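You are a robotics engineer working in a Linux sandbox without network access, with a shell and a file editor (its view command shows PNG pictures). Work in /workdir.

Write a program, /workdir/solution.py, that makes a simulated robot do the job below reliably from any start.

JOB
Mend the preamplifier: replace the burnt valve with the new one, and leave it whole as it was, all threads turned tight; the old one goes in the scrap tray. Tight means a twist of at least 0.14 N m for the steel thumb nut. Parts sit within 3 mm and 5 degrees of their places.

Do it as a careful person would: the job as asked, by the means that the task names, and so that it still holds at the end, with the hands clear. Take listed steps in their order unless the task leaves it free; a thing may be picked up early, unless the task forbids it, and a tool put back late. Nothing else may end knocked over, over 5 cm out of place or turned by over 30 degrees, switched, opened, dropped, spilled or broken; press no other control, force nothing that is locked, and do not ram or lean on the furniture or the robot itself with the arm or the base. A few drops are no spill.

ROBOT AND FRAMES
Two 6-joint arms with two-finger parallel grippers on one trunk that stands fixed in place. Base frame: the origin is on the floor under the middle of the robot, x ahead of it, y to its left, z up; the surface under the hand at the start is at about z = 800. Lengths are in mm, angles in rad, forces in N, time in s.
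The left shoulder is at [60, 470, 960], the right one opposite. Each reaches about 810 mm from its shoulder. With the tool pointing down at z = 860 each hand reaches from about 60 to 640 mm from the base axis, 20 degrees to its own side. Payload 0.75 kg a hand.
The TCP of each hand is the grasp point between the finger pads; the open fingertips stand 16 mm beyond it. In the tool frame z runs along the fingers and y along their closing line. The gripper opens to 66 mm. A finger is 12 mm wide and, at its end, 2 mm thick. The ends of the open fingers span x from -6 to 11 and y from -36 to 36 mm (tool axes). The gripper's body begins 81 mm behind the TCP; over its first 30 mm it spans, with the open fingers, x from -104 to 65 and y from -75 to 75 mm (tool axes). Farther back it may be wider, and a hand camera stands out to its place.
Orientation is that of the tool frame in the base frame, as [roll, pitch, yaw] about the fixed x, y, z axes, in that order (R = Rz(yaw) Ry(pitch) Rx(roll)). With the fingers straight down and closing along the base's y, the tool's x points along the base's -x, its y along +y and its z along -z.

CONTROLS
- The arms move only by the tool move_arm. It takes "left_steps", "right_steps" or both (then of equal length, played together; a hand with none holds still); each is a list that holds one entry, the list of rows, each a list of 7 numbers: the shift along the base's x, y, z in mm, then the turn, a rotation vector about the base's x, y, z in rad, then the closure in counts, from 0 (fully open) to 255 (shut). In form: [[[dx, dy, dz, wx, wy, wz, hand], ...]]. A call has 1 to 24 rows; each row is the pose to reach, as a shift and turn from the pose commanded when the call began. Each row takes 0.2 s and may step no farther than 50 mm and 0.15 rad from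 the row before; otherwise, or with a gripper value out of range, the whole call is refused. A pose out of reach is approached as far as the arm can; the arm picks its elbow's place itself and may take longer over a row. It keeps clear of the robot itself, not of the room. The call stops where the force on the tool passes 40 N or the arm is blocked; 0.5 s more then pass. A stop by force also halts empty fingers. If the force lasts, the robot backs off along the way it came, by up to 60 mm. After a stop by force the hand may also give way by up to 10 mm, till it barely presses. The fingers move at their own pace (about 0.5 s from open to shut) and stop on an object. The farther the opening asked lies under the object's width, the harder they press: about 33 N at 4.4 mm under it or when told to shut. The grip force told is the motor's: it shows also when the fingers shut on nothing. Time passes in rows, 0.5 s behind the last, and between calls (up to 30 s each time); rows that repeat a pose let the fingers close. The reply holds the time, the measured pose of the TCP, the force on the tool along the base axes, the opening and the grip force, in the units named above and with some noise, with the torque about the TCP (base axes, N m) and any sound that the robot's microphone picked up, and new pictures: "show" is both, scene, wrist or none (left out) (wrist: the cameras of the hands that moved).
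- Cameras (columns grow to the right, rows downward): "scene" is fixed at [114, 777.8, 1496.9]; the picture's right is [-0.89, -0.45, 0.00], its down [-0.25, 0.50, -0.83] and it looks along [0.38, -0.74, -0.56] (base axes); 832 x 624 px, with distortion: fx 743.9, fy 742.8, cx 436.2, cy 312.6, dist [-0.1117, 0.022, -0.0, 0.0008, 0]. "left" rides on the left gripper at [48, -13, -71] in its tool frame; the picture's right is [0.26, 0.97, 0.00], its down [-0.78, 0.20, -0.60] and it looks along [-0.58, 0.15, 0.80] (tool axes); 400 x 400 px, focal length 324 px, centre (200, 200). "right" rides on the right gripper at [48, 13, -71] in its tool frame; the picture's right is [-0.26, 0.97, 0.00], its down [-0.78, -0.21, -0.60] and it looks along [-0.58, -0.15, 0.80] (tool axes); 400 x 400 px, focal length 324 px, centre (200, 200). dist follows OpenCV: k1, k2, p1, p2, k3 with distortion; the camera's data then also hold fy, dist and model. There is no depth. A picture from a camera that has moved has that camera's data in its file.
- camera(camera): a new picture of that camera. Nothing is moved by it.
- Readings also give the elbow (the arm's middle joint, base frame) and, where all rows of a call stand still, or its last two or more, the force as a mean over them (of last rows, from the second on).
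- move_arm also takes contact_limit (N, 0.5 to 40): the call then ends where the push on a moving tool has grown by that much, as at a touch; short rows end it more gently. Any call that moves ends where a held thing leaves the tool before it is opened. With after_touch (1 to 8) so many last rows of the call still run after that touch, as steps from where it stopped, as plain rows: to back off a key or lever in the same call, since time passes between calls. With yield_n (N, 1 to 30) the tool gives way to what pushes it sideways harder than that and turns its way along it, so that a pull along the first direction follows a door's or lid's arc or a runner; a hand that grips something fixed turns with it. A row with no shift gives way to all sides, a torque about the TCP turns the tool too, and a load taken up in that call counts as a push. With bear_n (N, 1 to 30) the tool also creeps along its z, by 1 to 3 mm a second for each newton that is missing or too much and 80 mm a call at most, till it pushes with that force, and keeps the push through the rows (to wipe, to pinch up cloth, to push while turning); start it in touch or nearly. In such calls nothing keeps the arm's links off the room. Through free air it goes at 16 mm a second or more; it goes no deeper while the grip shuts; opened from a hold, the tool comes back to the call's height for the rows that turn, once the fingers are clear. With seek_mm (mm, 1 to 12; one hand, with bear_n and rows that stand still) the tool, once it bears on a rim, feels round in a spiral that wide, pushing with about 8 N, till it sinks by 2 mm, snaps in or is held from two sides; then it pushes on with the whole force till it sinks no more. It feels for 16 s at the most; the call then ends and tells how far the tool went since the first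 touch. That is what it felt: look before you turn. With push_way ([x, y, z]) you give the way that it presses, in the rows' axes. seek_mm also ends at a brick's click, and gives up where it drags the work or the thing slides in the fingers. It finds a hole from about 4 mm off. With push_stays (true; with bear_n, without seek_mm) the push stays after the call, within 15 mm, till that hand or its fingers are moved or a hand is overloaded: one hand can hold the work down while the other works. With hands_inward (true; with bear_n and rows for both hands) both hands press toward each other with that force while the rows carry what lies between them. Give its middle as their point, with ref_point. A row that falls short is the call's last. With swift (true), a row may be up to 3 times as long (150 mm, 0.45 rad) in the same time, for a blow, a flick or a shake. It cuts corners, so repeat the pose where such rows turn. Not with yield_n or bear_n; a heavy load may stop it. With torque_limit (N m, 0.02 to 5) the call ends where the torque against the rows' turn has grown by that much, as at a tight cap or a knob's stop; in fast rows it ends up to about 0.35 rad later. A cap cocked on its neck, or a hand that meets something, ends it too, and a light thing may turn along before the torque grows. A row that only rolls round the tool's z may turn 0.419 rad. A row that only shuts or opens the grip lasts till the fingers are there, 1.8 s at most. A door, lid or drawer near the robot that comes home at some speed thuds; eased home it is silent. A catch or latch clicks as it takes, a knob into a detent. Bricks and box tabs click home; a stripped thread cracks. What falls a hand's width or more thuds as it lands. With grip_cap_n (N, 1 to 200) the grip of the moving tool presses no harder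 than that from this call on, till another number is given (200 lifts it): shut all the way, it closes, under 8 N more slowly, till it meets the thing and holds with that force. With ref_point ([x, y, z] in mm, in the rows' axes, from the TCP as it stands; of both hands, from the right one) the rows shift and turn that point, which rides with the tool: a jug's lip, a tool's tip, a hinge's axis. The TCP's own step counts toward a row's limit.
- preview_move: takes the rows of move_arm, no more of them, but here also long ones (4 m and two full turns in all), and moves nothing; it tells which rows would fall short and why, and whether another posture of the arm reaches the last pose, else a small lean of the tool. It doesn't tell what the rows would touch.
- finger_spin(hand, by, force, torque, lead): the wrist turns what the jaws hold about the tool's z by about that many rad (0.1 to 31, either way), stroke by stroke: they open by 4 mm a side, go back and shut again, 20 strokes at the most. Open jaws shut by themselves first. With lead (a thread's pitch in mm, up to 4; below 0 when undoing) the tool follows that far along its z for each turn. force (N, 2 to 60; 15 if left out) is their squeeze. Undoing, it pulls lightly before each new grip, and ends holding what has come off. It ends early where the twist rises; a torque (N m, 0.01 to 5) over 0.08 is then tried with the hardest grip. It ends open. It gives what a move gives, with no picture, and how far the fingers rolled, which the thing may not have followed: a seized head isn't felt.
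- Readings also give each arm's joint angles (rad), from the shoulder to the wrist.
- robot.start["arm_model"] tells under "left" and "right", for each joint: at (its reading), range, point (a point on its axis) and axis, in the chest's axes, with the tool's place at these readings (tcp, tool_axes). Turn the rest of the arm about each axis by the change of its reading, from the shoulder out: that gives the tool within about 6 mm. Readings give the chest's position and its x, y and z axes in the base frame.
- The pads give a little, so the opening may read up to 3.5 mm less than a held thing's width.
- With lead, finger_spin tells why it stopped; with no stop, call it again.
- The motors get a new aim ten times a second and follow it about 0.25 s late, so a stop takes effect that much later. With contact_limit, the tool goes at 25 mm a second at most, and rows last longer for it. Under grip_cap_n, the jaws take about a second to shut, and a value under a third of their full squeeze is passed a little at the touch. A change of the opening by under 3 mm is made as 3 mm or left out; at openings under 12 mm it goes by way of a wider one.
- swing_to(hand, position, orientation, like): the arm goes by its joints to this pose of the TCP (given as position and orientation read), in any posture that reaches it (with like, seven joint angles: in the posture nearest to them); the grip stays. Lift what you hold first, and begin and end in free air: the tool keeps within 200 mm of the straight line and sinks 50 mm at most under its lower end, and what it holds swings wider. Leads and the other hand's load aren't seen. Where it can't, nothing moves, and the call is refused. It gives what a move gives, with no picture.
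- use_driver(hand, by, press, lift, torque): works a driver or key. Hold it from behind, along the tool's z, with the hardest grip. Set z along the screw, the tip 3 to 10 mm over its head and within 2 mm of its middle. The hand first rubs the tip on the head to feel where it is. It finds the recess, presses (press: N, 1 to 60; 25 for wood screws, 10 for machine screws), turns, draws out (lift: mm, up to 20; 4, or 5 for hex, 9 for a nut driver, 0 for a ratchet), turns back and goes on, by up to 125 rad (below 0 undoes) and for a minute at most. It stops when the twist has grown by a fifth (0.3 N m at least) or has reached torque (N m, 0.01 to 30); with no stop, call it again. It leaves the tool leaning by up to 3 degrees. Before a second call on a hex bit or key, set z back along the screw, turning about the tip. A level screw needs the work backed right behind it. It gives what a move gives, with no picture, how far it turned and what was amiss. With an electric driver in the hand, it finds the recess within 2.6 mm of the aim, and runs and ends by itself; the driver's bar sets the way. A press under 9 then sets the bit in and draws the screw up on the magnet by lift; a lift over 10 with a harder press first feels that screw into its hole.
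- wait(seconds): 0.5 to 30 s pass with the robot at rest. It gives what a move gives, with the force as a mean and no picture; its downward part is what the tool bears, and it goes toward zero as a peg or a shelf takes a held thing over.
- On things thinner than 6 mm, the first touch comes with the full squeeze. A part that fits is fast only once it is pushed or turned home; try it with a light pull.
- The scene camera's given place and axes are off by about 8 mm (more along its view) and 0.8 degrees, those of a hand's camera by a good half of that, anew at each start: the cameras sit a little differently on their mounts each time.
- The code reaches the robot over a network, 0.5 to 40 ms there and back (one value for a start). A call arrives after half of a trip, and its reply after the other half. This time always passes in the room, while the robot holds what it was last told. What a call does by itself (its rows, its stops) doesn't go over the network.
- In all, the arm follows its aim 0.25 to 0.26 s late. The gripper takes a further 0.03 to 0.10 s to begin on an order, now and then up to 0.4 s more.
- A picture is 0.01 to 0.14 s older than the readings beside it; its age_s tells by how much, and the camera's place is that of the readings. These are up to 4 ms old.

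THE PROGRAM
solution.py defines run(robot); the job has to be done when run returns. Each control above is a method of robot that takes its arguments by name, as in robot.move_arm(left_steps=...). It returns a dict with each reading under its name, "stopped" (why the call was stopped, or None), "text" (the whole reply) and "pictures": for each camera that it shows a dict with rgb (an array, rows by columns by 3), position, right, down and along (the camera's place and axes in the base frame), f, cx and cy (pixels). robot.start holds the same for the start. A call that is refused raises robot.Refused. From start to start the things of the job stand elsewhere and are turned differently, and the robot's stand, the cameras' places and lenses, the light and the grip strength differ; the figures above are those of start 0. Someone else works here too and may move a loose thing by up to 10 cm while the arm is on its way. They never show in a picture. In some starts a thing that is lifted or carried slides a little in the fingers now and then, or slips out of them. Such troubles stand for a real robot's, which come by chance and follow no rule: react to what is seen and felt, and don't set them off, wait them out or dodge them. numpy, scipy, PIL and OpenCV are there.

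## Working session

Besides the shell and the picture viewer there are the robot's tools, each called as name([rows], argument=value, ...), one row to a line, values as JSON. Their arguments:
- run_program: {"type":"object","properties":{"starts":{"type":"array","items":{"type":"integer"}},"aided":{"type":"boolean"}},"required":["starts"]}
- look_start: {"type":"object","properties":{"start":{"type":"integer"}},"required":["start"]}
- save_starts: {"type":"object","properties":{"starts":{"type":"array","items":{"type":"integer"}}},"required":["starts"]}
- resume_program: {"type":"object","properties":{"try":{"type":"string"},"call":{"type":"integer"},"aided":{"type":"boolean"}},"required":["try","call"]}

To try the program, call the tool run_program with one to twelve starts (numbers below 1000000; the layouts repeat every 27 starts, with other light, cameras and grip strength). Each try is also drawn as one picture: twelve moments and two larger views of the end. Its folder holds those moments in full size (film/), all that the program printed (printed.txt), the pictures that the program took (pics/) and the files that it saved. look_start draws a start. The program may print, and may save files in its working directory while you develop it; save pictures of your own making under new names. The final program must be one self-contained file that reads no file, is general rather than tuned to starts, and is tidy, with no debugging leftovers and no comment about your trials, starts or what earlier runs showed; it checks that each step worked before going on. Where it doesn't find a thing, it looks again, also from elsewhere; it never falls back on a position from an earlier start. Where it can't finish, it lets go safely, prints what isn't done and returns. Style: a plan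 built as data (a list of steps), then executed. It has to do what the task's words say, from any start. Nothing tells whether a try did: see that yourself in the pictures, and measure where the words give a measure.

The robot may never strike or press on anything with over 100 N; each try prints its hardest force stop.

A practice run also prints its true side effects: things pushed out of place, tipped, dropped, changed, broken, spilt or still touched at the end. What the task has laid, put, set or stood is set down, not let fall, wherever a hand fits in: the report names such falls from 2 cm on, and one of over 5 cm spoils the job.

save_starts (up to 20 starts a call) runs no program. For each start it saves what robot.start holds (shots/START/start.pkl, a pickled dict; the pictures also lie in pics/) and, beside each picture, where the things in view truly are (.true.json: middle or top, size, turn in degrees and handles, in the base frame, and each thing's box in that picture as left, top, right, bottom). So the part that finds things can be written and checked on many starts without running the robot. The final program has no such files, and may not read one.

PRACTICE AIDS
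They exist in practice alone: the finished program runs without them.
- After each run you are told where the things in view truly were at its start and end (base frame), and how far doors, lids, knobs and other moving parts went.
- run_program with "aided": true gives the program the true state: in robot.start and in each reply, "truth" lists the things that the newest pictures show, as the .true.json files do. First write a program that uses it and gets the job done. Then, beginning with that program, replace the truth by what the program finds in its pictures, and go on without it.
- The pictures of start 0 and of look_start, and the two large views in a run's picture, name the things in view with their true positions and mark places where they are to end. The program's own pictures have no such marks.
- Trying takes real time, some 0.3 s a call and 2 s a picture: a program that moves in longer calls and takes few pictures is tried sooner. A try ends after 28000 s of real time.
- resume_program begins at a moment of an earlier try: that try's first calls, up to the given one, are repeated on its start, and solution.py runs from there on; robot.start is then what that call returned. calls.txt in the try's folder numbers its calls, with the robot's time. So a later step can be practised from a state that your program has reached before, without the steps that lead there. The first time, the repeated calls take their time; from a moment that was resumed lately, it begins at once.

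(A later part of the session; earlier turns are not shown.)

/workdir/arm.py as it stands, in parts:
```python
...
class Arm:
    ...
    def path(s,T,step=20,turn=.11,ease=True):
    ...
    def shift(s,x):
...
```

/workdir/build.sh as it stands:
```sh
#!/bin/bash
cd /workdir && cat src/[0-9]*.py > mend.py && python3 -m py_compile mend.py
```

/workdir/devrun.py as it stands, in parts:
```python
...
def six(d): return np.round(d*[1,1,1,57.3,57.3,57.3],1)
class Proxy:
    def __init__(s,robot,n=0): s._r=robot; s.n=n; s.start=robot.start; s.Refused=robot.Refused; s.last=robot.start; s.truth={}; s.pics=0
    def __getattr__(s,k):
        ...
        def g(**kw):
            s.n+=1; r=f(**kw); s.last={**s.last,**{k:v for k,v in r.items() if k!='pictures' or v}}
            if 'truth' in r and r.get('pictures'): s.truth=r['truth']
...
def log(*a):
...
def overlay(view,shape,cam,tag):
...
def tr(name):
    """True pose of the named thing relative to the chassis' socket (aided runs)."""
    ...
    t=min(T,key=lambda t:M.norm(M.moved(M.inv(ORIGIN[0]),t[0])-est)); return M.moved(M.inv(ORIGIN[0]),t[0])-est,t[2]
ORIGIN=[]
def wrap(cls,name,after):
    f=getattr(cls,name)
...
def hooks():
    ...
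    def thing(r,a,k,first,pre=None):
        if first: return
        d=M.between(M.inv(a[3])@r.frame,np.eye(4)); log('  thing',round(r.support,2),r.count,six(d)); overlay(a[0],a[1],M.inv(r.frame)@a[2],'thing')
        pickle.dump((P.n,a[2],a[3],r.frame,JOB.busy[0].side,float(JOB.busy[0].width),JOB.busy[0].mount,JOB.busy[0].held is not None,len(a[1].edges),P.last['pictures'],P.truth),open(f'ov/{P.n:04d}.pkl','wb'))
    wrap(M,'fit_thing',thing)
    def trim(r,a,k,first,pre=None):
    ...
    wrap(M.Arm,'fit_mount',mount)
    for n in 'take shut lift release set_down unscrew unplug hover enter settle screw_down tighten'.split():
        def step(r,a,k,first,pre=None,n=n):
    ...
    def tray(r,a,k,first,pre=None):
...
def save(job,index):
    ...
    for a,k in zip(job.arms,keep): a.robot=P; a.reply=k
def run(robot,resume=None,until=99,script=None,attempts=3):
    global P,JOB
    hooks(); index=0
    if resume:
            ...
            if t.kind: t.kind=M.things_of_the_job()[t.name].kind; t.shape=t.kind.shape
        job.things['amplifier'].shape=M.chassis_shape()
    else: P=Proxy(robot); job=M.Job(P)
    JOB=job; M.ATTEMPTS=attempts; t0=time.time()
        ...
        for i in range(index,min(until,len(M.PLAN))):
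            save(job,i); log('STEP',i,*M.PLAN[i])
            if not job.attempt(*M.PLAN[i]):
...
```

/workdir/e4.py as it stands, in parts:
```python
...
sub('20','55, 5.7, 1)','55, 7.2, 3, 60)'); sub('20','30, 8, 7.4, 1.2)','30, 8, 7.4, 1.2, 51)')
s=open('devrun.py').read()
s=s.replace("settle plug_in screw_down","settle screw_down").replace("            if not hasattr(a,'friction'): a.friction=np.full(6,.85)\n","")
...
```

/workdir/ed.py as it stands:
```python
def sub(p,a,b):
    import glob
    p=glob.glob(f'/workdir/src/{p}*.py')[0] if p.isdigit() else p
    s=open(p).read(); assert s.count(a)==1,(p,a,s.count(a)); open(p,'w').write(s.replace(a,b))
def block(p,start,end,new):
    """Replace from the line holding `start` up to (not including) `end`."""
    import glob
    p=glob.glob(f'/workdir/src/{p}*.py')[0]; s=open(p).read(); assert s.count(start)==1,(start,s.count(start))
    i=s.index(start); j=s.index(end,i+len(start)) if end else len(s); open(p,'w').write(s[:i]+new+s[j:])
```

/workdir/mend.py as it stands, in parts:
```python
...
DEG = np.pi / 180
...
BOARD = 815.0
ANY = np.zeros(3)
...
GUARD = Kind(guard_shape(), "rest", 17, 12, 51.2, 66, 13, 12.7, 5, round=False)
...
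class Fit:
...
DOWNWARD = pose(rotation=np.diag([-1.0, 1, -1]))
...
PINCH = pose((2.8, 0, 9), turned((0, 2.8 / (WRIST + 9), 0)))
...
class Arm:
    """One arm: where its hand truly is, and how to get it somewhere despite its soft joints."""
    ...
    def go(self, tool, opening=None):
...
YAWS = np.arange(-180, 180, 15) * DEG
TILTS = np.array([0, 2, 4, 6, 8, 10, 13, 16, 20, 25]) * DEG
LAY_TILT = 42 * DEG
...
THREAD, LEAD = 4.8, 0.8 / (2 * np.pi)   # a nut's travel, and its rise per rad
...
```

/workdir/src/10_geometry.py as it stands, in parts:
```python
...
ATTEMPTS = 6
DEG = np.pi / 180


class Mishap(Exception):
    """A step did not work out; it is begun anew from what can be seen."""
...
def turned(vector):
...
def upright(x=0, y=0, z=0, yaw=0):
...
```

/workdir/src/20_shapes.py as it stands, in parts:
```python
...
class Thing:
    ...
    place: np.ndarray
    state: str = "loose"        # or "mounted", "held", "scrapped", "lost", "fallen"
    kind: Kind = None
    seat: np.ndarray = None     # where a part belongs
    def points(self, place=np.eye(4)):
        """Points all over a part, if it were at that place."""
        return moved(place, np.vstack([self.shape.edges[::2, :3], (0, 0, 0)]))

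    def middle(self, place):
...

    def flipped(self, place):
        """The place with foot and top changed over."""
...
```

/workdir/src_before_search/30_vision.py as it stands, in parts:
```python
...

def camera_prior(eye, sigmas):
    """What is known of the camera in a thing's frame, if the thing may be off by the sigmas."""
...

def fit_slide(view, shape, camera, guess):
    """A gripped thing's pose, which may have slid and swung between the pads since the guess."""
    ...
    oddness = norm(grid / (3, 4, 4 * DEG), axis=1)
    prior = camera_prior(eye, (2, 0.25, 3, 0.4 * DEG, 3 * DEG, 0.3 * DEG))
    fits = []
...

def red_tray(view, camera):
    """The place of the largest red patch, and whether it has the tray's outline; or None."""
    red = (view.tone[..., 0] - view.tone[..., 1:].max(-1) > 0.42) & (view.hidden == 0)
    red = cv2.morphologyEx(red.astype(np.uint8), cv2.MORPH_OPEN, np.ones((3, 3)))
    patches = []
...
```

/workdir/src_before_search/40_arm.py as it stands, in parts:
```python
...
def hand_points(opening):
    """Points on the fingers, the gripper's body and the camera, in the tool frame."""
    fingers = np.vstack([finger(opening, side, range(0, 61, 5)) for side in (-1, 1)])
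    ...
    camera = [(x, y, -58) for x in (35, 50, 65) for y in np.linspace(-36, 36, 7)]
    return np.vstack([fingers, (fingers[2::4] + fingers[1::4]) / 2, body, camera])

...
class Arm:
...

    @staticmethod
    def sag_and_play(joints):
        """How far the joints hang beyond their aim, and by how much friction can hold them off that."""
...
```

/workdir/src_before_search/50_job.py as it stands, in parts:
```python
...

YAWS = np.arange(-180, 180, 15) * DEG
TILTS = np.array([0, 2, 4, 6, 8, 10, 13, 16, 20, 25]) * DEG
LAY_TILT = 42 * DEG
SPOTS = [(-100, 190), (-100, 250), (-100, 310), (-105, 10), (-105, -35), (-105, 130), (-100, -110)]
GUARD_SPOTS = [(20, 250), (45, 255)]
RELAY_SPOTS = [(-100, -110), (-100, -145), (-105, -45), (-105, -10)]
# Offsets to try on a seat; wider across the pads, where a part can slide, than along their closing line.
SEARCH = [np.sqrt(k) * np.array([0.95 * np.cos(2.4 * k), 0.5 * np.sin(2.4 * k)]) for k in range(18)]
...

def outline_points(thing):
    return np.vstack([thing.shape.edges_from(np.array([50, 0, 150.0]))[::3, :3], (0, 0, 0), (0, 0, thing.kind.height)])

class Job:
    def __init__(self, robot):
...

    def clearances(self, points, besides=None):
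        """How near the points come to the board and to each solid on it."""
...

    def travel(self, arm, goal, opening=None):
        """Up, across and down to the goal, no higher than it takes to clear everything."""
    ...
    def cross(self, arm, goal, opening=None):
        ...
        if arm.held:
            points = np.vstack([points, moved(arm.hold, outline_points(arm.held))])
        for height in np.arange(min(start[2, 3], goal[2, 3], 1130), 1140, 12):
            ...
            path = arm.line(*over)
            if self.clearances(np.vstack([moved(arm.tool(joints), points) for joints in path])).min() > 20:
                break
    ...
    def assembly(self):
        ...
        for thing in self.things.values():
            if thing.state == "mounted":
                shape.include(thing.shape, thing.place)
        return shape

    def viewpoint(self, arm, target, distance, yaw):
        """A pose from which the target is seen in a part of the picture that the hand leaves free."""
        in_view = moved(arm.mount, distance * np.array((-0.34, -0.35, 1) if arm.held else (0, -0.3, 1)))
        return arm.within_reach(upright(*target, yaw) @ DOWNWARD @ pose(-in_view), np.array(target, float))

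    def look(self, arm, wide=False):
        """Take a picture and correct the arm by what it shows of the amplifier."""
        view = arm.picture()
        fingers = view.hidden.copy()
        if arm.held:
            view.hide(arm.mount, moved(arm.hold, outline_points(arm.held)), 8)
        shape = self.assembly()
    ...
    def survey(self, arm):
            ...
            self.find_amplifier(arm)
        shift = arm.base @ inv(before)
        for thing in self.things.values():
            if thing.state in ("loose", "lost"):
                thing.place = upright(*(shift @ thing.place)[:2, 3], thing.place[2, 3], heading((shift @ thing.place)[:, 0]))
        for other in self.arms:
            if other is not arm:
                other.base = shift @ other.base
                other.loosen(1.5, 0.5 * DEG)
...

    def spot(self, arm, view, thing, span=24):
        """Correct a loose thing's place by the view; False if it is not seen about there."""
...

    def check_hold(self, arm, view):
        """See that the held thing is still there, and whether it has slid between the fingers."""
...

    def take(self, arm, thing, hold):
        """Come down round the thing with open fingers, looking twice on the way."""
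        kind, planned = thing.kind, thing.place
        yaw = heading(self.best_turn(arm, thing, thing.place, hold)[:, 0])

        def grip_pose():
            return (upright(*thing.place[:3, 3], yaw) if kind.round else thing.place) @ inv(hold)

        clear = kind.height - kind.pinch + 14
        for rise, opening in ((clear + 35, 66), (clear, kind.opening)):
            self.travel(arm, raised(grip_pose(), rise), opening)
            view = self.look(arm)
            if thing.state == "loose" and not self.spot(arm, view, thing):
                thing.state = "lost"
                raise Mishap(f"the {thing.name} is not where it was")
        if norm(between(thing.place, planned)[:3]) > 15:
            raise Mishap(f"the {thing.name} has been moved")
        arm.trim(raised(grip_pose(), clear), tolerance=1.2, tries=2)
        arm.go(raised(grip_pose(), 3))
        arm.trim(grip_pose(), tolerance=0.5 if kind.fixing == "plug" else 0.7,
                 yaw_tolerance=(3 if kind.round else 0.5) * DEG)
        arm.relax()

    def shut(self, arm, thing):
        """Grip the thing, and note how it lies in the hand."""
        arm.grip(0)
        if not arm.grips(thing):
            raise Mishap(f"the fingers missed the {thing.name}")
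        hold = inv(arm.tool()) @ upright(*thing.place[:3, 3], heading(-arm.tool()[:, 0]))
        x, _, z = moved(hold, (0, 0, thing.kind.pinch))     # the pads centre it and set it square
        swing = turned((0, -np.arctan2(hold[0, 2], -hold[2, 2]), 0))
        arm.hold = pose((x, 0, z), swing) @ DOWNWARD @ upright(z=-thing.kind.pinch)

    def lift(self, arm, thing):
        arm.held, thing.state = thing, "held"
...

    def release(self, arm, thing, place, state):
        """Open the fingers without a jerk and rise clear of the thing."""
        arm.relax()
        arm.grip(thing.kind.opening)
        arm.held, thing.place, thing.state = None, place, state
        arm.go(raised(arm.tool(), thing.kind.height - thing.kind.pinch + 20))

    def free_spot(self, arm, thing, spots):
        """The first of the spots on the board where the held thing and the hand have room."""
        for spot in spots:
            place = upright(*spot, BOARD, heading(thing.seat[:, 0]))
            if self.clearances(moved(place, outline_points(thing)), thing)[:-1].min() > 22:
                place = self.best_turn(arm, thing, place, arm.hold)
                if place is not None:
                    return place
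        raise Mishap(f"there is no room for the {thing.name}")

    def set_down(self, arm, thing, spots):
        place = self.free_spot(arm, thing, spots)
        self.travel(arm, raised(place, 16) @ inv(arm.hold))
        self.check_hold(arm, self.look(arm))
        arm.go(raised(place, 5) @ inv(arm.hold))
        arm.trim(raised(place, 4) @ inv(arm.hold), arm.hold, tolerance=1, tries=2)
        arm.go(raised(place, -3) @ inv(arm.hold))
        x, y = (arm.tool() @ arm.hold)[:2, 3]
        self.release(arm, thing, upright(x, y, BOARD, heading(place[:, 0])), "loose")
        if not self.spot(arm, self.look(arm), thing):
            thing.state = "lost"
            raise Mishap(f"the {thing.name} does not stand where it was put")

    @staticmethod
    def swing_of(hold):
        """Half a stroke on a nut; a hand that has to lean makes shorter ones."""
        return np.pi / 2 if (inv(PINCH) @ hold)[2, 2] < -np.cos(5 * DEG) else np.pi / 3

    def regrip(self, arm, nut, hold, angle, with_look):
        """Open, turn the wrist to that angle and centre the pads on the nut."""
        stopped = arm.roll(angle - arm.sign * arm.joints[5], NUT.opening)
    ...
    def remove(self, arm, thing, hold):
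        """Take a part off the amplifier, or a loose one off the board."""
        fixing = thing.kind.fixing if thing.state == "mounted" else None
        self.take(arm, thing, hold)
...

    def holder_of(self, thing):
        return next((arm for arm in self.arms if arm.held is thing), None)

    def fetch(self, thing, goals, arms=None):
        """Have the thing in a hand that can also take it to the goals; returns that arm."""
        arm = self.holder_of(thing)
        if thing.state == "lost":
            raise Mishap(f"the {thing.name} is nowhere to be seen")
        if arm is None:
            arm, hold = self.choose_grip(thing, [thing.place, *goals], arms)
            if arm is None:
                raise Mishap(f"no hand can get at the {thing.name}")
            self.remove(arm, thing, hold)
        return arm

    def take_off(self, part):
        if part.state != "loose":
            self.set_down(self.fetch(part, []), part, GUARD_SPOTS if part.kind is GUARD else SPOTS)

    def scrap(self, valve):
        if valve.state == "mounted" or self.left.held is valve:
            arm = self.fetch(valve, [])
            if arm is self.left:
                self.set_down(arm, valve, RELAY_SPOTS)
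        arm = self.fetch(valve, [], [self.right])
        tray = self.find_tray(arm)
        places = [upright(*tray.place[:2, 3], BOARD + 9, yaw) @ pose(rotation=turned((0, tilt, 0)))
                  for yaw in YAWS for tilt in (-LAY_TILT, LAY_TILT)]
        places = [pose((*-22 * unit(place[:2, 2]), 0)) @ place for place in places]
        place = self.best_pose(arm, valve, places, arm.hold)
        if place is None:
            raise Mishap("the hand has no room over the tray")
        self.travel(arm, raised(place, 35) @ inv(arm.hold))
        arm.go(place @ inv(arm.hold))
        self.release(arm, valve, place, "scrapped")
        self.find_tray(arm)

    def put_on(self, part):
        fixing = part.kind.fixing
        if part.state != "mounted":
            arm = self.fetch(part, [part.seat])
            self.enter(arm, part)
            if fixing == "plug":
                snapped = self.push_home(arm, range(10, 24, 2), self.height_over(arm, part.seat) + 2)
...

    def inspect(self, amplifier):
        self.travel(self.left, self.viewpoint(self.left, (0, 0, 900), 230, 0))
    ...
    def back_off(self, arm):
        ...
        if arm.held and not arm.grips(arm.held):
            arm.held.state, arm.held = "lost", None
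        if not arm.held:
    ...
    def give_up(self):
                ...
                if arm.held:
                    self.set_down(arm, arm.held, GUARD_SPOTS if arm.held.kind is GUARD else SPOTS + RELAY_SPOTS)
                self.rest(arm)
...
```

```bash
cd /workdir && python3 - <<'E'
from ed import *
sub('20','''        return moved(place, np.vstack([self.shape.edges[::2, :3], (0, 0, 0)]))
''','''        rims = [(x + radius * np.cos(angle), y + radius * np.sin(angle), z)
                for x, y, radius, *ends, _ in self.shape.cylinders for z in ends for angle in YAWS[::2]]
        return moved(place, np.vstack([self.shape.edges[::3, :3], *rims, (0, 0, 0)]))
''')
sub('10','DEG = np.pi / 180\n','DEG = np.pi / 180\nYAWS = np.arange(-180, 180, 15) * DEG\n')
sub('50','YAWS = np.arange(-180, 180, 15) * DEG\n','')
sub('20','''    state: str = "loose"        # or "mounted", "held", "scrapped", "lost", "fallen"
''','''    state: str = "loose"        # or "mounted", "placed" (not yet fast), "held", "lost", "fallen", "scrapped"
''')
# vision
block('30','def camera_prior(','def fit_slide','''def camera_prior(eye, doubt):
    """What is known of the camera in a thing's frame, given the covariance of the thing's pose."""
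    lever = np.eye(6)
    lever[:3, 3:] = -np.cross(np.eye(3), eye[:3, 3])
    return inv(lever @ doubt @ lever.T)


def fit_part(view, part, camera, guess, span, rise=1.5, tilt=0.3 * DEG):
    """A part's pose near the guess, whose height and tilt may be off by about that much."""
    eye, rotation = inv(guess) @ camera, guess[:3, :3]
    turn = (0.1 if part.kind.round else 5) * DEG
    doubt = block_diag(rotation.T @ spread(8, 8, rise) @ rotation, spread(tilt, tilt, turn))
    fit = fit_camera(view, part.shape, eye, camera_prior(eye, doubt), span)
    return Fit(camera @ inv(fit.frame), None, fit.support, fit.count)


def likely_places(view, part, camera, attitudes, ground):
    """The places where a part, in one of the attitudes on a point of the ground, would explain most edges."""
    angles = np.arange(12) * np.pi / 12
    pixels = np.stack(np.meshgrid(*map(np.arange, view.size)), -1) + 0.5
    maps = [np.minimum(view.contrast(pixels, np.array([np.cos(angle), np.sin(angle)]), ANY), 0.1)
            * view.shows(pixels) for angle in angles]
    maps = np.array([cv2.dilate(layer, np.ones((4, 4))) for layer in maps])
    tiles, found = np.unique(ground // 50, axis=0, return_inverse=True)[1].ravel(), []
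    for points in (ground[tiles == tile] for tile in range(tiles.max(initial=-1) + 1)):
        middle = points.mean(0)
        for attitude in attitudes:
            outline = Outline(view, part.shape, inv(pose(middle) @ attitude) @ camera)
            if outline.count >= 25:
                some = slice(None, None, 1 + outline.count // 70)
                edges = view.project(camera, moved(attitude, outline.points[some])[:, None] + points)
                columns, rows = np.clip(edges, 0, view.size - 1).astype(int).transpose(2, 0, 1)
                layers = np.rint(heading(outline.normals[some].T) * 12 / np.pi).astype(int) % 12
                met = maps[layers[:, None], rows, columns].mean(0) * outline.count ** 0.1
                found.append((met.max(), pose(points[met.argmax()]) @ attitude))
    places = []
    for _, place in sorted(found, key=lambda scored: -scored[0])[:300]:
        if sum(norm(part.middle(place) - part.middle(other)) < 15 for other in places) < 4:
            places.append(place)
    return places[:24]


''')
sub('30','prior = camera_prior(eye, (2, 0.25, 3, 0.4 * DEG, 3 * DEG, 0.3 * DEG))','prior = camera_prior(eye, spread(2, 0.25, 3, 0.4 * DEG, 3 * DEG, 0.3 * DEG))')
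sub('30','''def red_tray(view, camera):
    """The place of the largest red patch, and whether it has the tray's outline; or None."""
    red = (view.tone[..., 0] - view.tone[..., 1:].max(-1) > 0.42) & (view.hidden == 0)
''','''def is_red(tone):
    return tone[..., 0] - tone[..., 1:].max(-1) > 0.42


def share_covered(view, camera, tray):
    """How much of the tray's red floor is covered by something."""
    floor = np.array(list(product(range(-44, 45, 2), range(-32, 33, 2), [10])))
    pixels = view.project(camera, moved(tray.place, floor))
    return np.mean(~is_red(sample(view.tone, pixels[view.shows(pixels)])))


def red_tray(view, camera):
    """The place of the largest red patch, and whether it has the tray's outline; or None."""
    red = is_red(view.tone) & (view.hidden == 0)
''')
sub('40','''    return np.vstack([fingers, (fingers[2::4] + fingers[1::4]) / 2, body, camera])''','''    wrist = [(55 * np.cos(angle), 55 * np.sin(angle), z) for z in (-150, -240) for angle in YAWS[::3]]
    return np.vstack([fingers, (fingers[2::4] + fingers[1::4]) / 2, body, camera, wrist])''')
sub('40',"Points on the fingers, the gripper's body and the camera, in the tool frame.","Points on the fingers, the gripper's body, the camera and the wrist, in the tool frame.")

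# job
sub('50','''SPOTS = [(-100, 190), (-100, 250), (-100, 310), (-105, 10), (-105, -35), (-105, 130), (-100, -110)]
GUARD_SPOTS = [(20, 250), (45, 255)]
RELAY_SPOTS = [(-100, -110), (-100, -145), (-105, -45), (-105, -10)]
''','''# Where parts can be put aside on the board; both hands reach the relay spots.
RELAY_SPOTS = [(-100, -110), (-100, -145), (-105, -45), (-105, -10)]
SPOTS = [(-50, 190), (-50, 250), (-50, 310), (-105, 220), (-105, 280), (-105, 160), *RELAY_SPOTS, (20, -220)]
GUARD_SPOTS = [(45, 250), (20, 250), (-30, 250), (-100, 250), (-105, 20)]
''')
block('50','def outline_points(thing):','class Job:','''def spins(kind, place):
    """The same place, with a round part spun in each way that leaves its y axis level."""
    if not kind.round:
        return [place]
    if np.sin(lean_of(place)) < 0.1:
        return [place @ upright(yaw=yaw) for yaw in YAWS]
    level = upright(*place[:3, 3], heading(place[:, 2])) @ pose(rotation=turned((0, lean_of(place), 0)))
    return [level, level @ upright(yaw=np.pi)]


def attitudes(part):
    """The ways in which a part can lie on a level surface; the guard keeps its left end."""
    if not part.kind.round:
        return [part.resting(0, 0, 0, heading(part.place[:, 0]) + turn) for turn in np.arange(-90, 90, 3) * DEG]
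    lying = [part.resting(0, 0, 0, yaw, np.pi / 2) for yaw in np.arange(0, 360, 10) * DEG]
    return [part.resting(0, 0, 0), part.resting(0, 0, 0, 0, np.pi), *lying]


''')
block('50','    def clearances(self','    def travel(','''    def obstacles(self, besides=None):
        return [thing for thing in self.things.values()
                if thing is not besides and thing.state in ("mounted", "placed", "loose")]

    def gaps(self, points, besides=None):
        """How near each point is to each solid."""
        return np.hstack([thing.shape.gaps(moved(inv(thing.place), points)) for thing in self.obstacles(besides)])

    def best_pose(self, arm, thing, places, hold):
        """Of these places for the thing, the one with most room for the hand, and how cramped that is."""
        hand, choices = hand_points(thing.kind.opening), [(None, np.inf)]
        for place in places:
            tool = place @ inv(hold)
            if lean_of(tool) > 120 * DEG and arm.reaches(raised(tool, thing.kind.draw / 2)):
                gaps = self.gaps(moved(tool, hand), thing).min(0)
                if gaps.min() > 1:
                    body = self.gaps(moved(tool, hand[hand[:, 2] < -50]), thing).min()
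                    cramped = (np.maximum(14 - np.r_[gaps, body], 0) ** 2).sum()
                    choices.append((place, cramped + 8 * arm.joints_for(tool)[5] ** 2))
        return min(choices, key=lambda choice: choice[1])

    def best_turn(self, arm, thing, place, hold):
        """The place, turned as suits the hand; None if no turn does. Threads need the wrist mid-range."""
        if thing.kind.fixing == "thread" and thing.is_near_seat(place):
            return self.best_pose(arm, thing, [upright(*place[:3, 3], arm.bearing(place[:3, 3]))], hold)[0]
        return self.best_pose(arm, thing, spins(thing.kind, place), hold)[0]

    def choose_grip(self, thing, places, arms=None):
        """An arm and a hold that serve at all these places, the hand as upright as can be."""
        for tilt, arm in product(TILTS, arms or self.arms):
            hold = holding(thing.kind, tilt)
            if all(self.best_turn(arm, thing, place, hold) is not None for place in places):
                return arm, hold
        return None, None

    def parking(self, arm, thing, hold, spots=None):
        """A free place on the board for a part held so, as upright as the hand can set it, and its cost."""
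        kind, choices = thing.kind, [(None, np.inf)]
        yaws, leans = (YAWS, (0, 8, -8, 90, -90, 180)) if kind.round else ([heading(thing.seat[:, 0])], [0])
        for lean, (rank, spot) in product(leans, enumerate(spots or (SPOTS if kind.round else GUARD_SPOTS))):
            penalty = 40 * rank + 0.5 * lean ** 2
            if penalty + 100 < min(cost for _, cost in choices):
                places = [thing.resting(*spot, BOARD, yaws[0], lean * DEG)]
                if self.gaps(thing.points(raised(places[0], 0)) * (1, 1, 0) + (0, 0, BOARD + 9), self.things["bench"]).min() > 20:
                    places = [about(np.array([*spot, 0]), (0, 0, yaw - yaws[0])) @ places[0] for yaw in yaws]
                    place, cramped = self.best_pose(arm, thing, places, hold)
                    choices.append((place, cramped + penalty))
        return min(choices, key=lambda choice: choice[1])

''')
sub('20','''    def flipped(self''','''    def is_near_seat(self, place):
        return lean_of(place) < 8 * DEG and (np.abs(place[:3, 3] - self.seat[:3, 3]) < (3, 3, 7)).all()

    def flipped(self''')
sub('50','moved(arm.hold, outline_points(arm.held))])','arm.held.points(arm.hold)])')
sub('50','''if self.clearances(np.vstack([moved(arm.tool(joints), points) for joints in path])).min() > 20:''','''if all(self.gaps(moved(arm.tool(joints), points)).min() > 20 for joints in path):''')
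sub('50','view.hide(arm.mount, moved(arm.hold, outline_points(arm.held)), 8)','view.hide(arm.mount, arm.held.points(arm.hold), 8)')
sub('50','''            if thing.state == "mounted":
                shape.include''','''            if thing.state in ("mounted", "placed"):
                shape.include''')
block('50','    def viewpoint(','    def look(','''    def viewpoint(self, arm, target, distance, yaw):
        """A pose, clear of everything, that shows the target in a part of the picture that the hand leaves free."""
        while True:
            in_view = moved(arm.mount, distance * np.array((-0.34, -0.35, 1) if arm.held else (0, -0.3, 1)))
            tool = arm.within_reach(upright(*target, yaw) @ DOWNWARD @ pose(-in_view), np.array(target, float))
            if distance > 330 or self.gaps(moved(tool, hand_points(66))).min() > 20:
                return tool
            distance += 10

''')
block('50','''        shift = arm.base @ inv(before)
''','''        for other in self.arms:
            if other is not arm:
                other.base''','''        shift = arm.base @ inv(before)
        for thing in self.things.values():
            if thing.state in ("loose", "lost", "fallen"):
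                thing.place = upright(*moved(shift, (0, 0, BOARD))[:2], 0, heading(shift[:, 0])) @ thing.place
''')
block('50','    def spot(self','    def check_hold','''    def spot(self, arm, view, thing):
        """Correct a part's place by the view; a part that is not seen about there is lost."""
        tilt = (3 if thing.state == "fallen" else 0.1) * DEG
        fit = fit_part(view, thing, arm.camera(), thing.place, 24, tilt=tilt)
        if fit.support < 0.35:
            thing.state = "lost"
            raise Mishap(f"the {thing.name} is not where it was")
        thing.place = fit.frame

    def ground(self, part):
        """Points of the surfaces round a part's last place on which it could have come to rest."""
        xs, ys = np.arange(-160, 160, 2.5), np.arange(-300, 300, 2.5) + part.place[1, 3]
        points = np.array(list(product(xs, ys, [0])))
        points[:, 2] = np.max([thing.place[2, 3] + thing.shape.tops(moved(inv(thing.place), points))
                               for thing in self.obstacles()], 0)
        points = points[points[:, 2] > 0]
        return points[self.gaps(points + (0, 0, 14), self.things["holder"]).min(1) > 5]

    def look_at(self, target, distance, turn):
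        """A view of the target, by the arm that is nearer to it, the hand turned so far from its bearing."""
        arm = min(self.arms, key=lambda arm: norm(moved(arm.base, arm.shoulder) - target) - 40 * (arm in self.busy))
        self.travel(arm, self.viewpoint(arm, target, distance, arm.bearing(target) + turn), 66)
        return self.look(arm), arm.camera()

    def confirm(self, part, place):
        """Look closely from three sides; True if the part is there, and it is noted which way up."""
        rivals = [place, part.flipped(place)] if part.kind.round else [place]
        shown = np.zeros((len(rivals), 2))
        for turn in (0, -100, 100):
            view, camera = self.look_at(part.middle(rivals[0]), 150 if part.kind.round else 220, turn * DEG)
            for index, rival in enumerate(rivals):
                fit = fit_part(view, part, camera, rival, 16, 3, 4 * DEG)
                shown[index] += fit.support * fit.count, fit.count + 1e-9
                rivals[index] = fit.frame if fit.support > 0.35 else rival
            supports = shown[:, 0] / shown[:, 1]
            if supports.max() < 0.3:
                break
        if supports.max() > 0.45:
            part.place = rivals[supports.argmax()]
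            part.state = "placed" if part.is_near_seat(part.place) else "fallen"
        return part.state != "lost"

    def search(self, part):
        """Look for a lost part, further and further from where it was last."""
        last, ground = part.middle(part.place), self.ground(part)
        if norm(last[:2] - part.seat[:2, 3]) < 30 and self.confirm(part, raised(part.seat, 2)):
            return
        unseen = np.ones(len(ground), bool)
        for turn in np.tile((0, 90, -90), 6) * DEG:
            if not unseen.any():
                break
            target = ground[unseen][norm(ground[unseen, :2] - last[:2], axis=1).argmin()]
            view, camera = self.look_at(np.array([*target[:2], 860]), 220, turn)
            pixels = view.project(camera, ground + (0, 0, 12))
            places = likely_places(view, part, camera, attitudes(part), ground[view.shows(pixels)])
            fits = sorted((fit_part(view, part, camera, place, 4, tilt=4 * DEG) for place in places), key=Fit.merit)
            if fits and fits[-1].support > 0.45 and self.confirm(part, fits[-1].frame):
                return
            shown = view.shows(pixels, 30) & ~self.assembly().hides(ground + (0, 0, 12), camera[:3, 3])
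            unseen &= ~shown & (norm(ground - target, axis=1) > 25)
        raise Mishap(f"the {part.name} is nowhere to be seen")

''')
block('50','    def take(self','    def lift(','''    def take(self, arm, thing, hold):
        """Come round the thing with open fingers, looking twice on the way."""
        kind = thing.kind
        planned = thing.place = self.best_turn(arm, thing, thing.place, hold)

        def grip_pose(back=0):
            return thing.place @ inv(hold) @ pose((0, 0, -back))

        clear = 23 - thing.points(hold)[:, 2].min()
        for back, opening in ((clear + 35, 66), (clear, kind.opening)):
            self.travel(arm, grip_pose(back), opening)
            view = self.look(arm)
            if thing.state != "mounted":
                self.spot(arm, view, thing)
        if norm(between(thing.place, planned)[:3]) > 15:
            raise Mishap(f"the {thing.name} has been moved")
        arm.trim(grip_pose(clear), tolerance=1.2, tries=2)
        arm.go(grip_pose(3))
        arm.trim(grip_pose(), tolerance=0.5 if kind.fixing == "plug" else 0.7,
                 yaw_tolerance=(3 if kind.round else 0.5) * DEG)
        arm.relax()

    def shut(self, arm, thing):
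        """Grip the thing, and note how it lies in the hand."""
        arm.grip(0)
        if not arm.grips(thing):
            raise Mishap(f"the fingers missed the {thing.name}")
        hold = inv(arm.tool()) @ thing.place
        x, _, z = moved(hold, (0, 0, thing.kind.pinch))     # the pads centre it and set it square
        swing = turned((0, -np.arctan2(hold[0, 2], -hold[2, 2]), 0))
        arm.hold = pose((x, 0, z), swing) @ DOWNWARD @ upright(z=-thing.kind.pinch)

''')
block('50','    def release(self','    @staticmethod\n    def swing_of','''    def release(self, arm, thing, place, state):
        """Open the fingers without a jerk and rise clear of the thing."""
        arm.relax()
        arm.grip(thing.kind.opening)
        arm.held, thing.place, thing.state = None, place, state
        arm.go(raised(arm.tool(), thing.points(place)[:, 2].max() + 20 - (arm.tool() @ PINCH)[2, 3]))

    def set_down(self, arm, thing, spots=None):
        """Put the held part aside on the board, and see that it stays there."""
        place, _ = self.parking(arm, thing, arm.hold, spots)
        if place is None:
            raise Mishap(f"there is no room for the {thing.name}")
        self.travel(arm, raised(place, 16) @ inv(arm.hold))
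        self.check_hold(arm, self.look(arm))
        arm.go(raised(place, 5) @ inv(arm.hold))
        arm.trim(raised(place, 4) @ inv(arm.hold), arm.hold, tolerance=1, tries=2)
        arm.go(raised(place, -3) @ inv(arm.hold))
        lean = np.round(np.arctan2(-place[2, 0], place[2, 2]) / (np.pi / 2)) * np.pi / 2
        place = thing.resting(*thing.middle(arm.tool() @ arm.hold)[:2], BOARD, heading(place[:, 1]) - np.pi / 2, lean)
        self.release(arm, thing, place, "fallen" if lean else "loose")
        self.spot(arm, self.look(arm), thing)

    def stand_up(self, thing):
        """Pick a part up however it lies, and set it down as far upright as the hand can turn it."""
        lean, choices = lean_of(thing.place) * thing.kind.round, []
        for arm, way, tilt in product(self.arms, (1, -1), (0, 15, -15, 30, -30, 37, -37, 44, -44, 49, -49)):
            hold = holding(thing.kind, way * lean + tilt * DEG)
            place, cramped = self.best_pose(arm, thing, spins(thing.kind, thing.place), hold)
            if place is not None:
                choices.append((cramped + 0.02 * tilt ** 2 + self.parking(arm, thing, hold)[1], arm, hold))
        cost, arm, hold = min(choices, key=lambda choice: choice[0], default=(np.inf, None, None))
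        if cost == np.inf:
            raise Mishap(f"no hand can get at the {thing.name}")
        self.remove(arm, thing, hold)
        self.set_down(arm, thing)

''')
sub('50','''fixing = thing.kind.fixing if thing.state == "mounted" else None''','''fixing = thing.kind.fixing if thing.state in ("mounted", "placed") else None''')
block('50','    def holder_of(','    def inspect(','''    def fetch(self, thing, goals, arms=None):
        """Have the part in a hand that can also take it to the goals; returns that arm."""
        for _ in range(8):
            arm = next((arm for arm in self.arms if arm.held is thing), None)
            if arm:
                if (arm in (arms or self.arms) and lean_of(arm.hold) > 145 * DEG
                        and all(self.best_turn(arm, thing, goal, arm.hold) is not None for goal in goals)):
                    return arm
                self.set_down(arm, thing, RELAY_SPOTS if arms else None)
            elif thing.state == "lost":
                self.search(thing)
            elif thing.kind.round and lean_of(thing.place) > 10 * DEG:
                self.stand_up(thing)
            else:
                arm, hold = self.choose_grip(thing, [thing.place, *goals], None if thing.state == "mounted" else arms)
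                if arm is None:
                    arm, hold = self.choose_grip(thing, [thing.place])
                if arm is None:
                    self.stand_up(thing)
                else:
                    self.remove(arm, thing, hold)
        raise Mishap(f"the {thing.name} cannot be got into a fit hand")

    def take_off(self, part):
        if part.state != "loose":
            self.set_down(self.fetch(part, []), part)

    def tray_is_filled(self):
        self.find_tray(self.right)
        return share_covered(self.look(self.right), self.right.camera(), self.things["tray"]) > 0.07

    def scrap(self, valve):
        if valve.state not in ("lost", "scrapped") or not self.tray_is_filled():
            valve.state = "lost" if valve.state == "scrapped" else valve.state
            arm = self.fetch(valve, [], [self.right])
            x, y = self.find_tray(arm).place[:2, 3]
            places = [valve.resting(x, y, BOARD + 9, yaw, lean) for yaw in YAWS for lean in (-LAY_TILT, LAY_TILT)]
            place, _ = self.best_pose(arm, valve, places, arm.hold)
            if place is None:
                raise Mishap("the hand has no room over the tray")
            self.travel(arm, raised(place, 35) @ inv(arm.hold))
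            arm.go(place @ inv(arm.hold))
            self.release(arm, valve, place, "scrapped")
            if not self.tray_is_filled():
                raise Mishap(f"the {valve.name} is not in the tray")
        valve.state = "scrapped"

    def put_on(self, part):
        if part.state != "mounted":
            {"plug": self.plug_in, "rest": self.lay_on, "thread": self.screw_on}[part.kind.fixing](part)
        for arm in self.arms:
            arm.loosen(1, 0.4 * DEG)

    def plug_in(self, part):
        arm = self.fetch(part, [part.seat])
        self.enter(arm, part)
        snapped = self.push_home(arm, range(10, 24, 2), self.height_over(arm, part.seat) + 2)
        self.release(arm, part, part.seat, "mounted" if snapped else "placed")
        if not snapped and not self.press_on_top(part):
            raise Mishap(f"the {part.name} does not snap in")
        part.state = "mounted"

    def lay_on(self, part):
        arm = self.fetch(part, [part.seat])
        self.enter(arm, part)
        self.settle(arm, part, 0)
        self.release(arm, part, part.seat, "mounted")

    def screw_on(self, nut):
        if nut.state == "placed":
            arm, hold = self.choose_grip(nut, [nut.place])
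            self.take(arm, nut, hold)
        else:
            arm = self.fetch(nut, [nut.seat])
            self.enter(arm, nut)
            self.settle(arm, nut, THREAD)
            hold, arm.held, nut.place, nut.state = arm.hold, None, raised(nut.seat, THREAD), "placed"
            self.work_nut(arm, nut, -self.swing_of(hold))
        self.screw_down(arm, nut, hold)
        self.release(arm, nut, nut.seat, "mounted")

''')
sub('50','''            arm.held.state, arm.held = "lost", None''','''            arm.held.place, arm.held.state, arm.held = arm.tool() @ arm.hold, "lost", None''')
sub('50','''self.set_down(arm, arm.held, GUARD_SPOTS if arm.held.kind is GUARD else SPOTS + RELAY_SPOTS)''','''self.set_down(arm, arm.held)''')

# dev harness
sub('devrun.py','''        d=M.between(M.inv(a[3])@r.frame,np.eye(4)); log('  thing',round(r.support,2),r.count,six(d)); overlay(a[0],a[1],M.inv(r.frame)@a[2],'thing')
        pickle.dump((P.n,a[2],a[3],r.frame,JOB.busy[0].side,float(JOB.busy[0].width),JOB.busy[0].mount,JOB.busy[0].held is not None,len(a[1].edges),P.last['pictures'],P.truth),open(f'ov/{P.n:04d}.pkl','wb'))
    wrap(M,'fit_thing',thing)''','''        if a[4]==4: return
        d=M.between(r.frame,a[3]); log('  thing',round(r.support,2),r.count,six(d),'mid',a[1].middle(r.frame),'lean',round(M.lean_of(r.frame)*57.3),true_mid(a[1]) if a[1].state in ('lost','fallen') else '')
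        overlay(a[0],a[1].shape,M.inv(r.frame)@a[2],'thing'+('B' if os.path.exists(f'ov/{P.n:04d}_thing.jpg') else ''))
        keep(a[0],a[1],a[2],'pkl' if not os.path.exists(f'ov/{P.n:04d}.pkl') else 'pklB',guess=a[3],frame=r.frame)
    wrap(M,'fit_part',thing)
    def likely(r,a,k,first,pre=None):
        if first: return time.time()
        log('  likely',round(time.time()-pre,1),[(a[1].middle(p).round().tolist(),round(M.lean_of(p)*57.3)) for p in r[:1]],true_mid(a[1])); keep(a[0],a[1],a[2],'search',things=JOB.things)
    wrap(M,'likely_places',likely)
    def covered(r,a,k,first,pre=None):
        if not first: log('  covered',round(r,3))
    wrap(M,'share_covered',covered)
    follow0=M.Arm.follow
    def dropping(arm,path,opening=None):
        if arm.held and len(path)>8 and DROPS and DROPS[0][0]==arm.held.name and JOB.step>=DROPS[0][1] and M.norm(M.between(arm.tool(path[-1]),arm.tool())[:2])>60:
            P.drop=[max(1,int(DROPS.pop(0)[2]*len(path))),255*max(0,1-(arm.width+12)/66)]
        return follow0(arm,path,opening)
    M.Arm.follow=dropping''')
sub('devrun.py','''ORIGIN=[]
''','''ORIGIN=[]; DROPS=[]
def true_mid(part):
    C=tr('tall valve')
    if len(C)==2: ORIGIN[:]=[M.upright(*np.mean([c[0][:2] for c in C],0),0,np.radians(C[0][1]+90))]
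    return [(M.moved(M.inv(ORIGIN[0]),t[0]).round().tolist(),t[2]) for t in tr(part.name)] if ORIGIN else None
def keep(view,part,cam,ext,**more):
    arm=JOB.busy[0]
    pickle.dump(dict(n=P.n,cam=cam,name=part.name,pic=P.last['pictures'][arm.side],hidden=np.packbits(view.hidden),true=true_mid(part),**more),open(f'ov/{P.n:04d}.{ext}','wb'))
''')
sub('devrun.py','''            s.n+=1; r=f(**kw); s.last''','''            dropped=False
            if s.drop and k=='move_arm':
                rows=next(v for n,v in kw.items() if n.endswith('_steps'))[0]
                if s.drop[0]<len(rows):
                    del rows[s.drop[0]+2:]
                    for row in rows[s.drop[0]:]: row[6]=float(s.drop[1])
                    rows+=[rows[-1]]*min(2,24-len(rows)); dropped=True; s.drop=None
                else: s.drop[0]-=len(rows)
            s.n+=1; r=f(**kw)
            if dropped: r['stopped']='DEV DROP'; JOB.busy[0].opening=66*(1-rows[-1][6]/255)
            s.last''')
sub('devrun.py','s.truth={}; s.pics=0','s.truth={}; s.pics=0; s.drop=None')
sub('devrun.py','script=None,attempts=3):','script=None,attempts=3,drops=()):')
sub('devrun.py','hooks(); index=0','hooks(); index=0; DROPS[:]=drops')
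sub('devrun.py',"save(job,i); log('STEP'","job.step=i; save(job,i); log('STEP'")
sub('devrun.py',"""        job.things['amplifier'].shape=M.chassis_shape()
""","""        job.things['amplifier'].shape=M.chassis_shape(); job.things.pop('leaflet',None); job.things.setdefault('bench',M.things_of_the_job()['bench'])
""")
sub('devrun.py',"screw_down tighten'.split()","screw_down tighten'.split()")
E
./build.sh && cat > solution.py <<'F'
import sys; sys.path.insert(0,'/workdir')
def run(robot):
    import devrun
    devrun.run(robot,resume=('037_start18',1),until=8,attempts=4,drops=[('left nut',1,.3),('right nut',2,.45),('can',4,.55),('burnt valve',5,.5),('new valve',6,.5)])
F
grep "STEP 1 " runs/037_start18/trace.txt
```

```text
  29    55 STEP 1 take_off left nut
```

```bash
cd /workdir && python3 - <<'E'
from ed import *
sub('50','''                places = [thing.resting(*spot, BOARD, yaws[0], lean * DEG)]
                if self.gaps(thing.points(raised(places[0], 0)) * (1, 1, 0) + (0, 0, BOARD + 9), self.things["bench"]).min() > 20:
                    places = [about(np.array([*spot, 0]), (0, 0, yaw - yaws[0])) @ places[0] for yaw in yaws]
                    place, cramped = self.best_pose(arm, thing, places, hold)
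                    choices.append((place, cramped + penalty))
''','''                places = [upright(*spot, BOARD, yaw) @ attitude for yaw in yaws]
                footprint = np.c_[thing.points(places[0])[:, :2], np.full(len(thing.points()), BOARD)]
                if self.gaps(footprint, self.things["bench"]).min() > 20:
                    place, cramped = self.best_pose(arm, thing, places, hold)
                    choices.append((place, cramped + penalty))
''')
sub('50','''        for lean, (rank, spot) in product(leans, enumerate(spots or (SPOTS if kind.round else GUARD_SPOTS))):
            penalty = 40 * rank + 0.5 * lean ** 2
            if penalty + 100 < min(cost for _, cost in choices):
''','''        for lean, (rank, spot) in product(leans, enumerate(spots or (SPOTS if kind.round else GUARD_SPOTS))):
            attitude, penalty = thing.resting(0, 0, 0, 0, lean * DEG), 40 * rank + 0.5 * lean ** 2
            if penalty + 100 < min(cost for _, cost in choices) and lean_of(attitude @ inv(hold)) > 120 * DEG:
''')
sub('50','''                arm, hold = self.choose_grip(thing, [thing.place, *goals], None if thing.state == "mounted" else arms)
''','''                helpers = [self.left] if arms and thing.state == "mounted" else []
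                arm, hold = self.choose_grip(thing, [thing.place, *goals], arms and arms + helpers)
''')
E
./build.sh
```

```text
(no output)
```

resume_program(try="037_start18", call=29, aided=true)

```text
start 18: the program ran to its end; ended at 314 s after 131 calls; force stops 0; side effects: guard nut is still touched; picture: runs/038_start18/film.png
truly, at the start (base frame, mm): valve guard middle [390.0, 15.0, 933.0], turned -90.0 degrees; tall valve middle [390.0, 65.0, 898.0], turned -90.0 degrees; tall valve middle [390.0, -35.0, 898.0], turned -90.0 degrees; new valve middle [310.0, -195.0, 846.0], turned 90.0 degrees; screening can middle [390.0, 15.0, 891.0], turned -90.0 degrees; steel thumb nut middle [390.0, 105.0, 949.0], turned -90.0 degrees; steel thumb nut middle [390.0, -75.0, 949.0], turned -90.0 degrees; burnt valve middle [390.0, 15.0, 889.0], turned -90.0 degrees; scrap tray top [413.0, -198.0, 819.0], turned 71.0 degrees; preamplifier chassis middle [414.0, 15.0, 884.0], turned -90.0 degrees; repair board middle [380.0, 45.0, 813.0], turned -90.0 degrees; scrap tray middle [413.0, -198.0, 828.0], turned 71.0 degrees; preamplifier leaflet middle [644.0, 172.0, 933.0], turned -89.0 degrees
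truly, at the end (base frame, mm): valve guard middle [391.0, 15.0, 933.0], turned -90.0 degrees; tall valve middle [391.0, 65.0, 898.0], turned -90.0 degrees; tall valve middle [391.0, -35.0, 898.0], turned -90.0 degrees; new valve middle [310.0, -195.0, 846.0], turned 90.0 degrees; screening can middle [391.0, 15.0, 891.0], turned -90.0 degrees; steel thumb nut middle [344.0, 207.0, 853.0], turned -68.0 degrees; steel thumb nut middle [390.0, -75.0, 949.0], turned -90.0 degrees; burnt valve middle [391.0, 15.0, 889.0], turned -90.0 degrees; scrap tray top [413.0, -198.0, 819.0], turned 71.0 degrees; repair board middle [380.0, 45.0, 813.0], turned -90.0 degrees; preamplifier chassis middle [416.0, 15.0, 884.0], turned -90.0 degrees; preamplifier leaflet middle [644.0, 172.0, 933.0], turned -89.0 degrees; loan card middle [580.0, 450.0, 801.0], turned -180.0 degrees; map sheet middle [350.0, -680.0, 800.0], its own corners [[455.0, -531.0, 800.0], [245.0, -531.0, 800.0], [245.0, -828.0, 800.0], [455.0, -828.0, 800.0]], 100% lying open; scrap tray middle [413.0, -198.0, 828.0], turned 71.0 degrees; booklet middle [600.0, -410.0, 803.0], turned -97.0 degrees
take_off left nut: DEV DROP
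take_off left nut: out of reach
take_off left nut: out of reach
take_off left nut: out of reach
NOT DONE ('take_off', 'left nut')
Could not tidy up: out of reach
calls 160 time 313.9 real 238
```

```bash
cd /workdir && sed -n '/DEV DROP/,$p' runs/038_start18/trace.txt | cut -c1-230; tail -8 runs/038_start18/calls.txt | cut -c1-300
```

```text
  87   158 MISHAP DEV DROP
  92   164   sight left 0.87 568 [-1.7 -0.   0.1 -0.  -0.   0.2] at [ -43.9   11.2 1063.2]
  94   168   sight left 0.8 603 [ 0.  -0.1 -0.3  0.   0.   0. ] at [ -67.7  180.2 1008.2]
  94   168   likely 2.0 [([-55.0, 82.0, 860.0], 90)] [([-33.0, 272.0, 825.0], 90), ([-1.0, -90.0, 949.0], 0)]
  96   173   sight left 0.77 175 [ 0.  -0.8  0.2 -0.  -0.   0. ] at [  55.   131.  1008.2]
  96   173   thing 0.49 81 [ 0.4 -0.9  0.   0.8 -0.3 -1. ] mid [ 80.8 121.9 871.4] lean 89 [([-33.0, 272.0, 825.0], 90), ([-1.0, -90.0, 949.0], 0)]
  96   173   thing 0.52 66 [ 9.2 -0.2  0.5  0.4 -0.1  0.6] mid [ 89.5 122.7 871.7] lean 90 [([-33.0, 272.0, 825.0], 90), ([-1.0, -90.0, 949.0], 0)]
  99   181   sight left 0.75 906 [-0.5  1.7 -0.4  0.   0.   0.1] at [ 102.3  180.3 1094.3]
  99   181   thing 0.25 87 [ 7.1  7.9 -0.5 -0.3  0.1 -0.1] mid [ 87.9 129.8 870.8] lean 90 [([-33.0, 272.0, 825.0], 90), ([-1.0, -90.0, 949.0], 0)]
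  99   181   thing 0.36 73 [ 8.8  9.8 -0.5  0.  -0.   0.6] mid [ 98.3 132.5 871.1] lean 90 [([-33.0, 272.0, 825.0], 90), ([-1.0, -90.0, 949.0], 0)]
 103   193   sight left 0.85 183 [ 0.2 -0.9 -0.1 -0.  -0.  -0. ] at [  64.2   89.5 1048.5]
 103   193   thing 0.2 72 [ 1.2 -7.4 -0.2 -0.5  0.2 -0.6] mid [ 82.1 114.5 871.1] lean 90 [([-33.0, 272.0, 825.0], 90), ([-1.0, -90.0, 949.0], 0)]
 103   193   thing 0.15 86 [ -2.5 -11.9  -0.6   0.3  -0.1   0.1] mid [ 95.9 120.6 870.5] lean 90 [([-33.0, 272.0, 825.0], 90), ([-1.0, -90.0, 949.0], 0)]
 105   196   sight left 0.84 100 [ 0.  -0.5  0.1 -0.  -0.   0. ] at [ -87.   158.7 1007.7]
 105   196   likely 2.0 [([-35.0, 274.0, 826.0], 90)] [([-33.0, 272.0, 825.0], 90), ([-1.0, -90.0, 949.0], 0)]
 107   203   sight left 0.84 81 [ 0.1  0.3 -0.4  0.   0.   0.1] at [-44.9 271.5 903.8]
 107   203   thing 0.66 72 [-0.6  0.4  0.6  0.3  0.7  0.6] mid [-39.5 274.1 826.4] lean 90 [([-33.0, 272.0, 825.0], 90), ([-1.0, -90.0, 949.0], 0)]
 107   203   thing 0.68 86 [ 3.2 -1.3  0.2  0.2  0.4  0.9] mid [-35.8 272.2 826.2] lean 91 [([-33.0, 272.0, 825.0], 90), ([-1.0, -90.0, 949.0], 0)]
 109   208   thing 0.68 77 [-0.2 -1.7  0.3 -0.4 -0.8  1.5] mid [-39.6 272.6 826.8] lean 89 [([-33.0, 272.0, 825.0], 90), ([-1.0, -90.0, 949.0], 0)]
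 109   208   thing 0.79 65 [ 0.2 -0.8  0.  -0.4 -0.8  1.3] mid [-35.7 271.2 826.1] lean 91 [([-33.0, 272.0, 825.0], 90), ([-1.0, -90.0, 949.0], 0)]
 112   218   thing 0.49 77 [-3.3 -3.3 -0.3  0.8  1.6  0.4] mid [-42.9 269.3 826.3] lean 91 [([-33.0, 272.0, 825.0], 90), ([-1.0, -90.0, 949.0], 0)]
 112   218   thing 0.61 65 [-1.5  0.6 -0.2  0.6  1.3  1.6] mid [-37.2 271.6 826.1] lean 90 [([-33.0, 272.0, 825.0], 90), ([-1.0, -90.0, 949.0], 0)]
 114   223   thing 0.65 86 [ 1.6  0.6 -0.  -0.1 -0.1 -0.1] mid [-35.6 272.3 826. ] lean 90 [([-33.0, 272.0, 825.0], 90), ([-1.0, -90.0, 949.0], 0)]
 116   224   thing 0.6 86 [ 0.1  0.2 -0.2 -0.3 -0.8 -0.2] mid [-35.5 272.5 825.7] lean 91 [([-33.0, 272.0, 825.0], 90), ([-1.0, -90.0, 949.0], 0)]
 117   226   trim [ 1.7 -1.5  1.3 -0.   0.3  0.2] -> [ 1.4 -0.8  1.3  0.   0.3  0.2] 1 True
 119   228   trim [ 0.8 -0.5  3.5 -0.1  0.1  0.2] -> [ 0.7 -0.4  1.  -0.   0.2  0.3] 1 True
 120   229   take left nut left pinch [-40.  274.5 826.7] yaw -24 tilt 1 [-5.5  2.1 -0.7] 30.9 [([358.0, 287.0, 825.0], 65.0, 90), ([390.0, -75.0, 949.0], -90.0, 0)]
 121   230   shut left nut left pinch [-39.5 274.2 826.8] yaw -24 tilt 1 [ 0.3 -1.   0.9] 19.4 
 122   232   lift left nut left pinch [-39.9 274.3 847.1] yaw -23 tilt 1 [ 1.3 -0.7 -8.6] 19.4 
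 124   236   slide 0.67 [ 0.  -0.  -0.5  0.  -0.1 -0. ] err (array([ 2.2, -0.6,  0.6]), 89)
 129   242   release left nut left pinch [-54.7 189.1 856.1] yaw 15 tilt 1 [ 0.5 -0.9 -7.1] 31.3 
 130   242   thing 0.77 86 [-0.5 -0.3  0.   0.3 -1.  -0.2] mid [-49.8 189.8 825.8] lean 91 [([-48.0, 190.0, 825.0], 90), ([-1.0, -90.0, 949.0], 0)]
 130   242   set_down left nut left pinch [-55.  189.4 855.9] yaw 15 tilt 1 [ 0.5 -0.9 -7.1] 31.3 [([343.0, 205.0, 825.0], 105.0, 90), ([390.0, -75.0, 949.0], -90.0, 0)]
 132   248   thing 0.59 86 [-1.8 -1.3  0.4 -0.   0.   0.1] mid [-51.6 188.5 826.2] lean 91 [([-48.0, 190.0, 825.0], 90), ([-1.0, -90.0, 949.0], 0)]
 134   249   thing 0.59 85 [-0.8 -0.3  0.1 -0.   0.   0.2] mid [-52.3 188.2 826.3] lean 91 [([-48.0, 190.0, 825.0], 90), ([-1.0, -90.0, 949.0], 0)]
 135   250   trim [-0.7  2.4 -2.7  0.4  0.3  0.1] -> [-0.1  1.7 -1.8 -0.1  0.2  0.5] 1 True
 137   253   trim [-2.3 -1.3  3.4 -0.4  0.   0.2] -> [ 0.1  0.1  0.1 -0.2  0.3  1. ] 1 True
 138   254   take left nut left pinch [-58.2 187.4 825.8] yaw 17 tilt 36 [-1.9  4.5 -0.8] 30.9 [([343.0, 205.0, 825.0], 105.0, 90), ([390.0, -75.0, 949.0], -90.0, 0)]
 139   255   shut left nut left pinch [-58.2 187.3 825.9] yaw 17 tilt 36 [-1.8  4.2  1.2] 19.4 
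 140   256   lift left nut left pinch [-58.7 188.2 846.6] yaw 17 tilt 36 [ 0.3  0.4 -7.1] 19.4 
 143   268 MISHAP out of reach
 148   279   sight left 0.95 275 [ 0.3 -0.4  0.  -0.  -0.  -0.1] at [ -19.9   87.4 1073.7]
 150   288 MISHAP out of reach
 155   300   sight left 0.97 279 [ 0.1  0.   0.  -0.  -0.  -0. ] at [ -19.8   87.3 1073.6]
 157   309 MISHAP out of reach
 160   314 MISHAP out of reach
153 296.8 s move_arm
154 299.6 s move_arm
155 299.6 s camera
156 305.8 s move_arm
157 309.2 s move_arm
158 310.2 s move_arm
159 312.1 s move_arm
160 313.9 s move_arm
```

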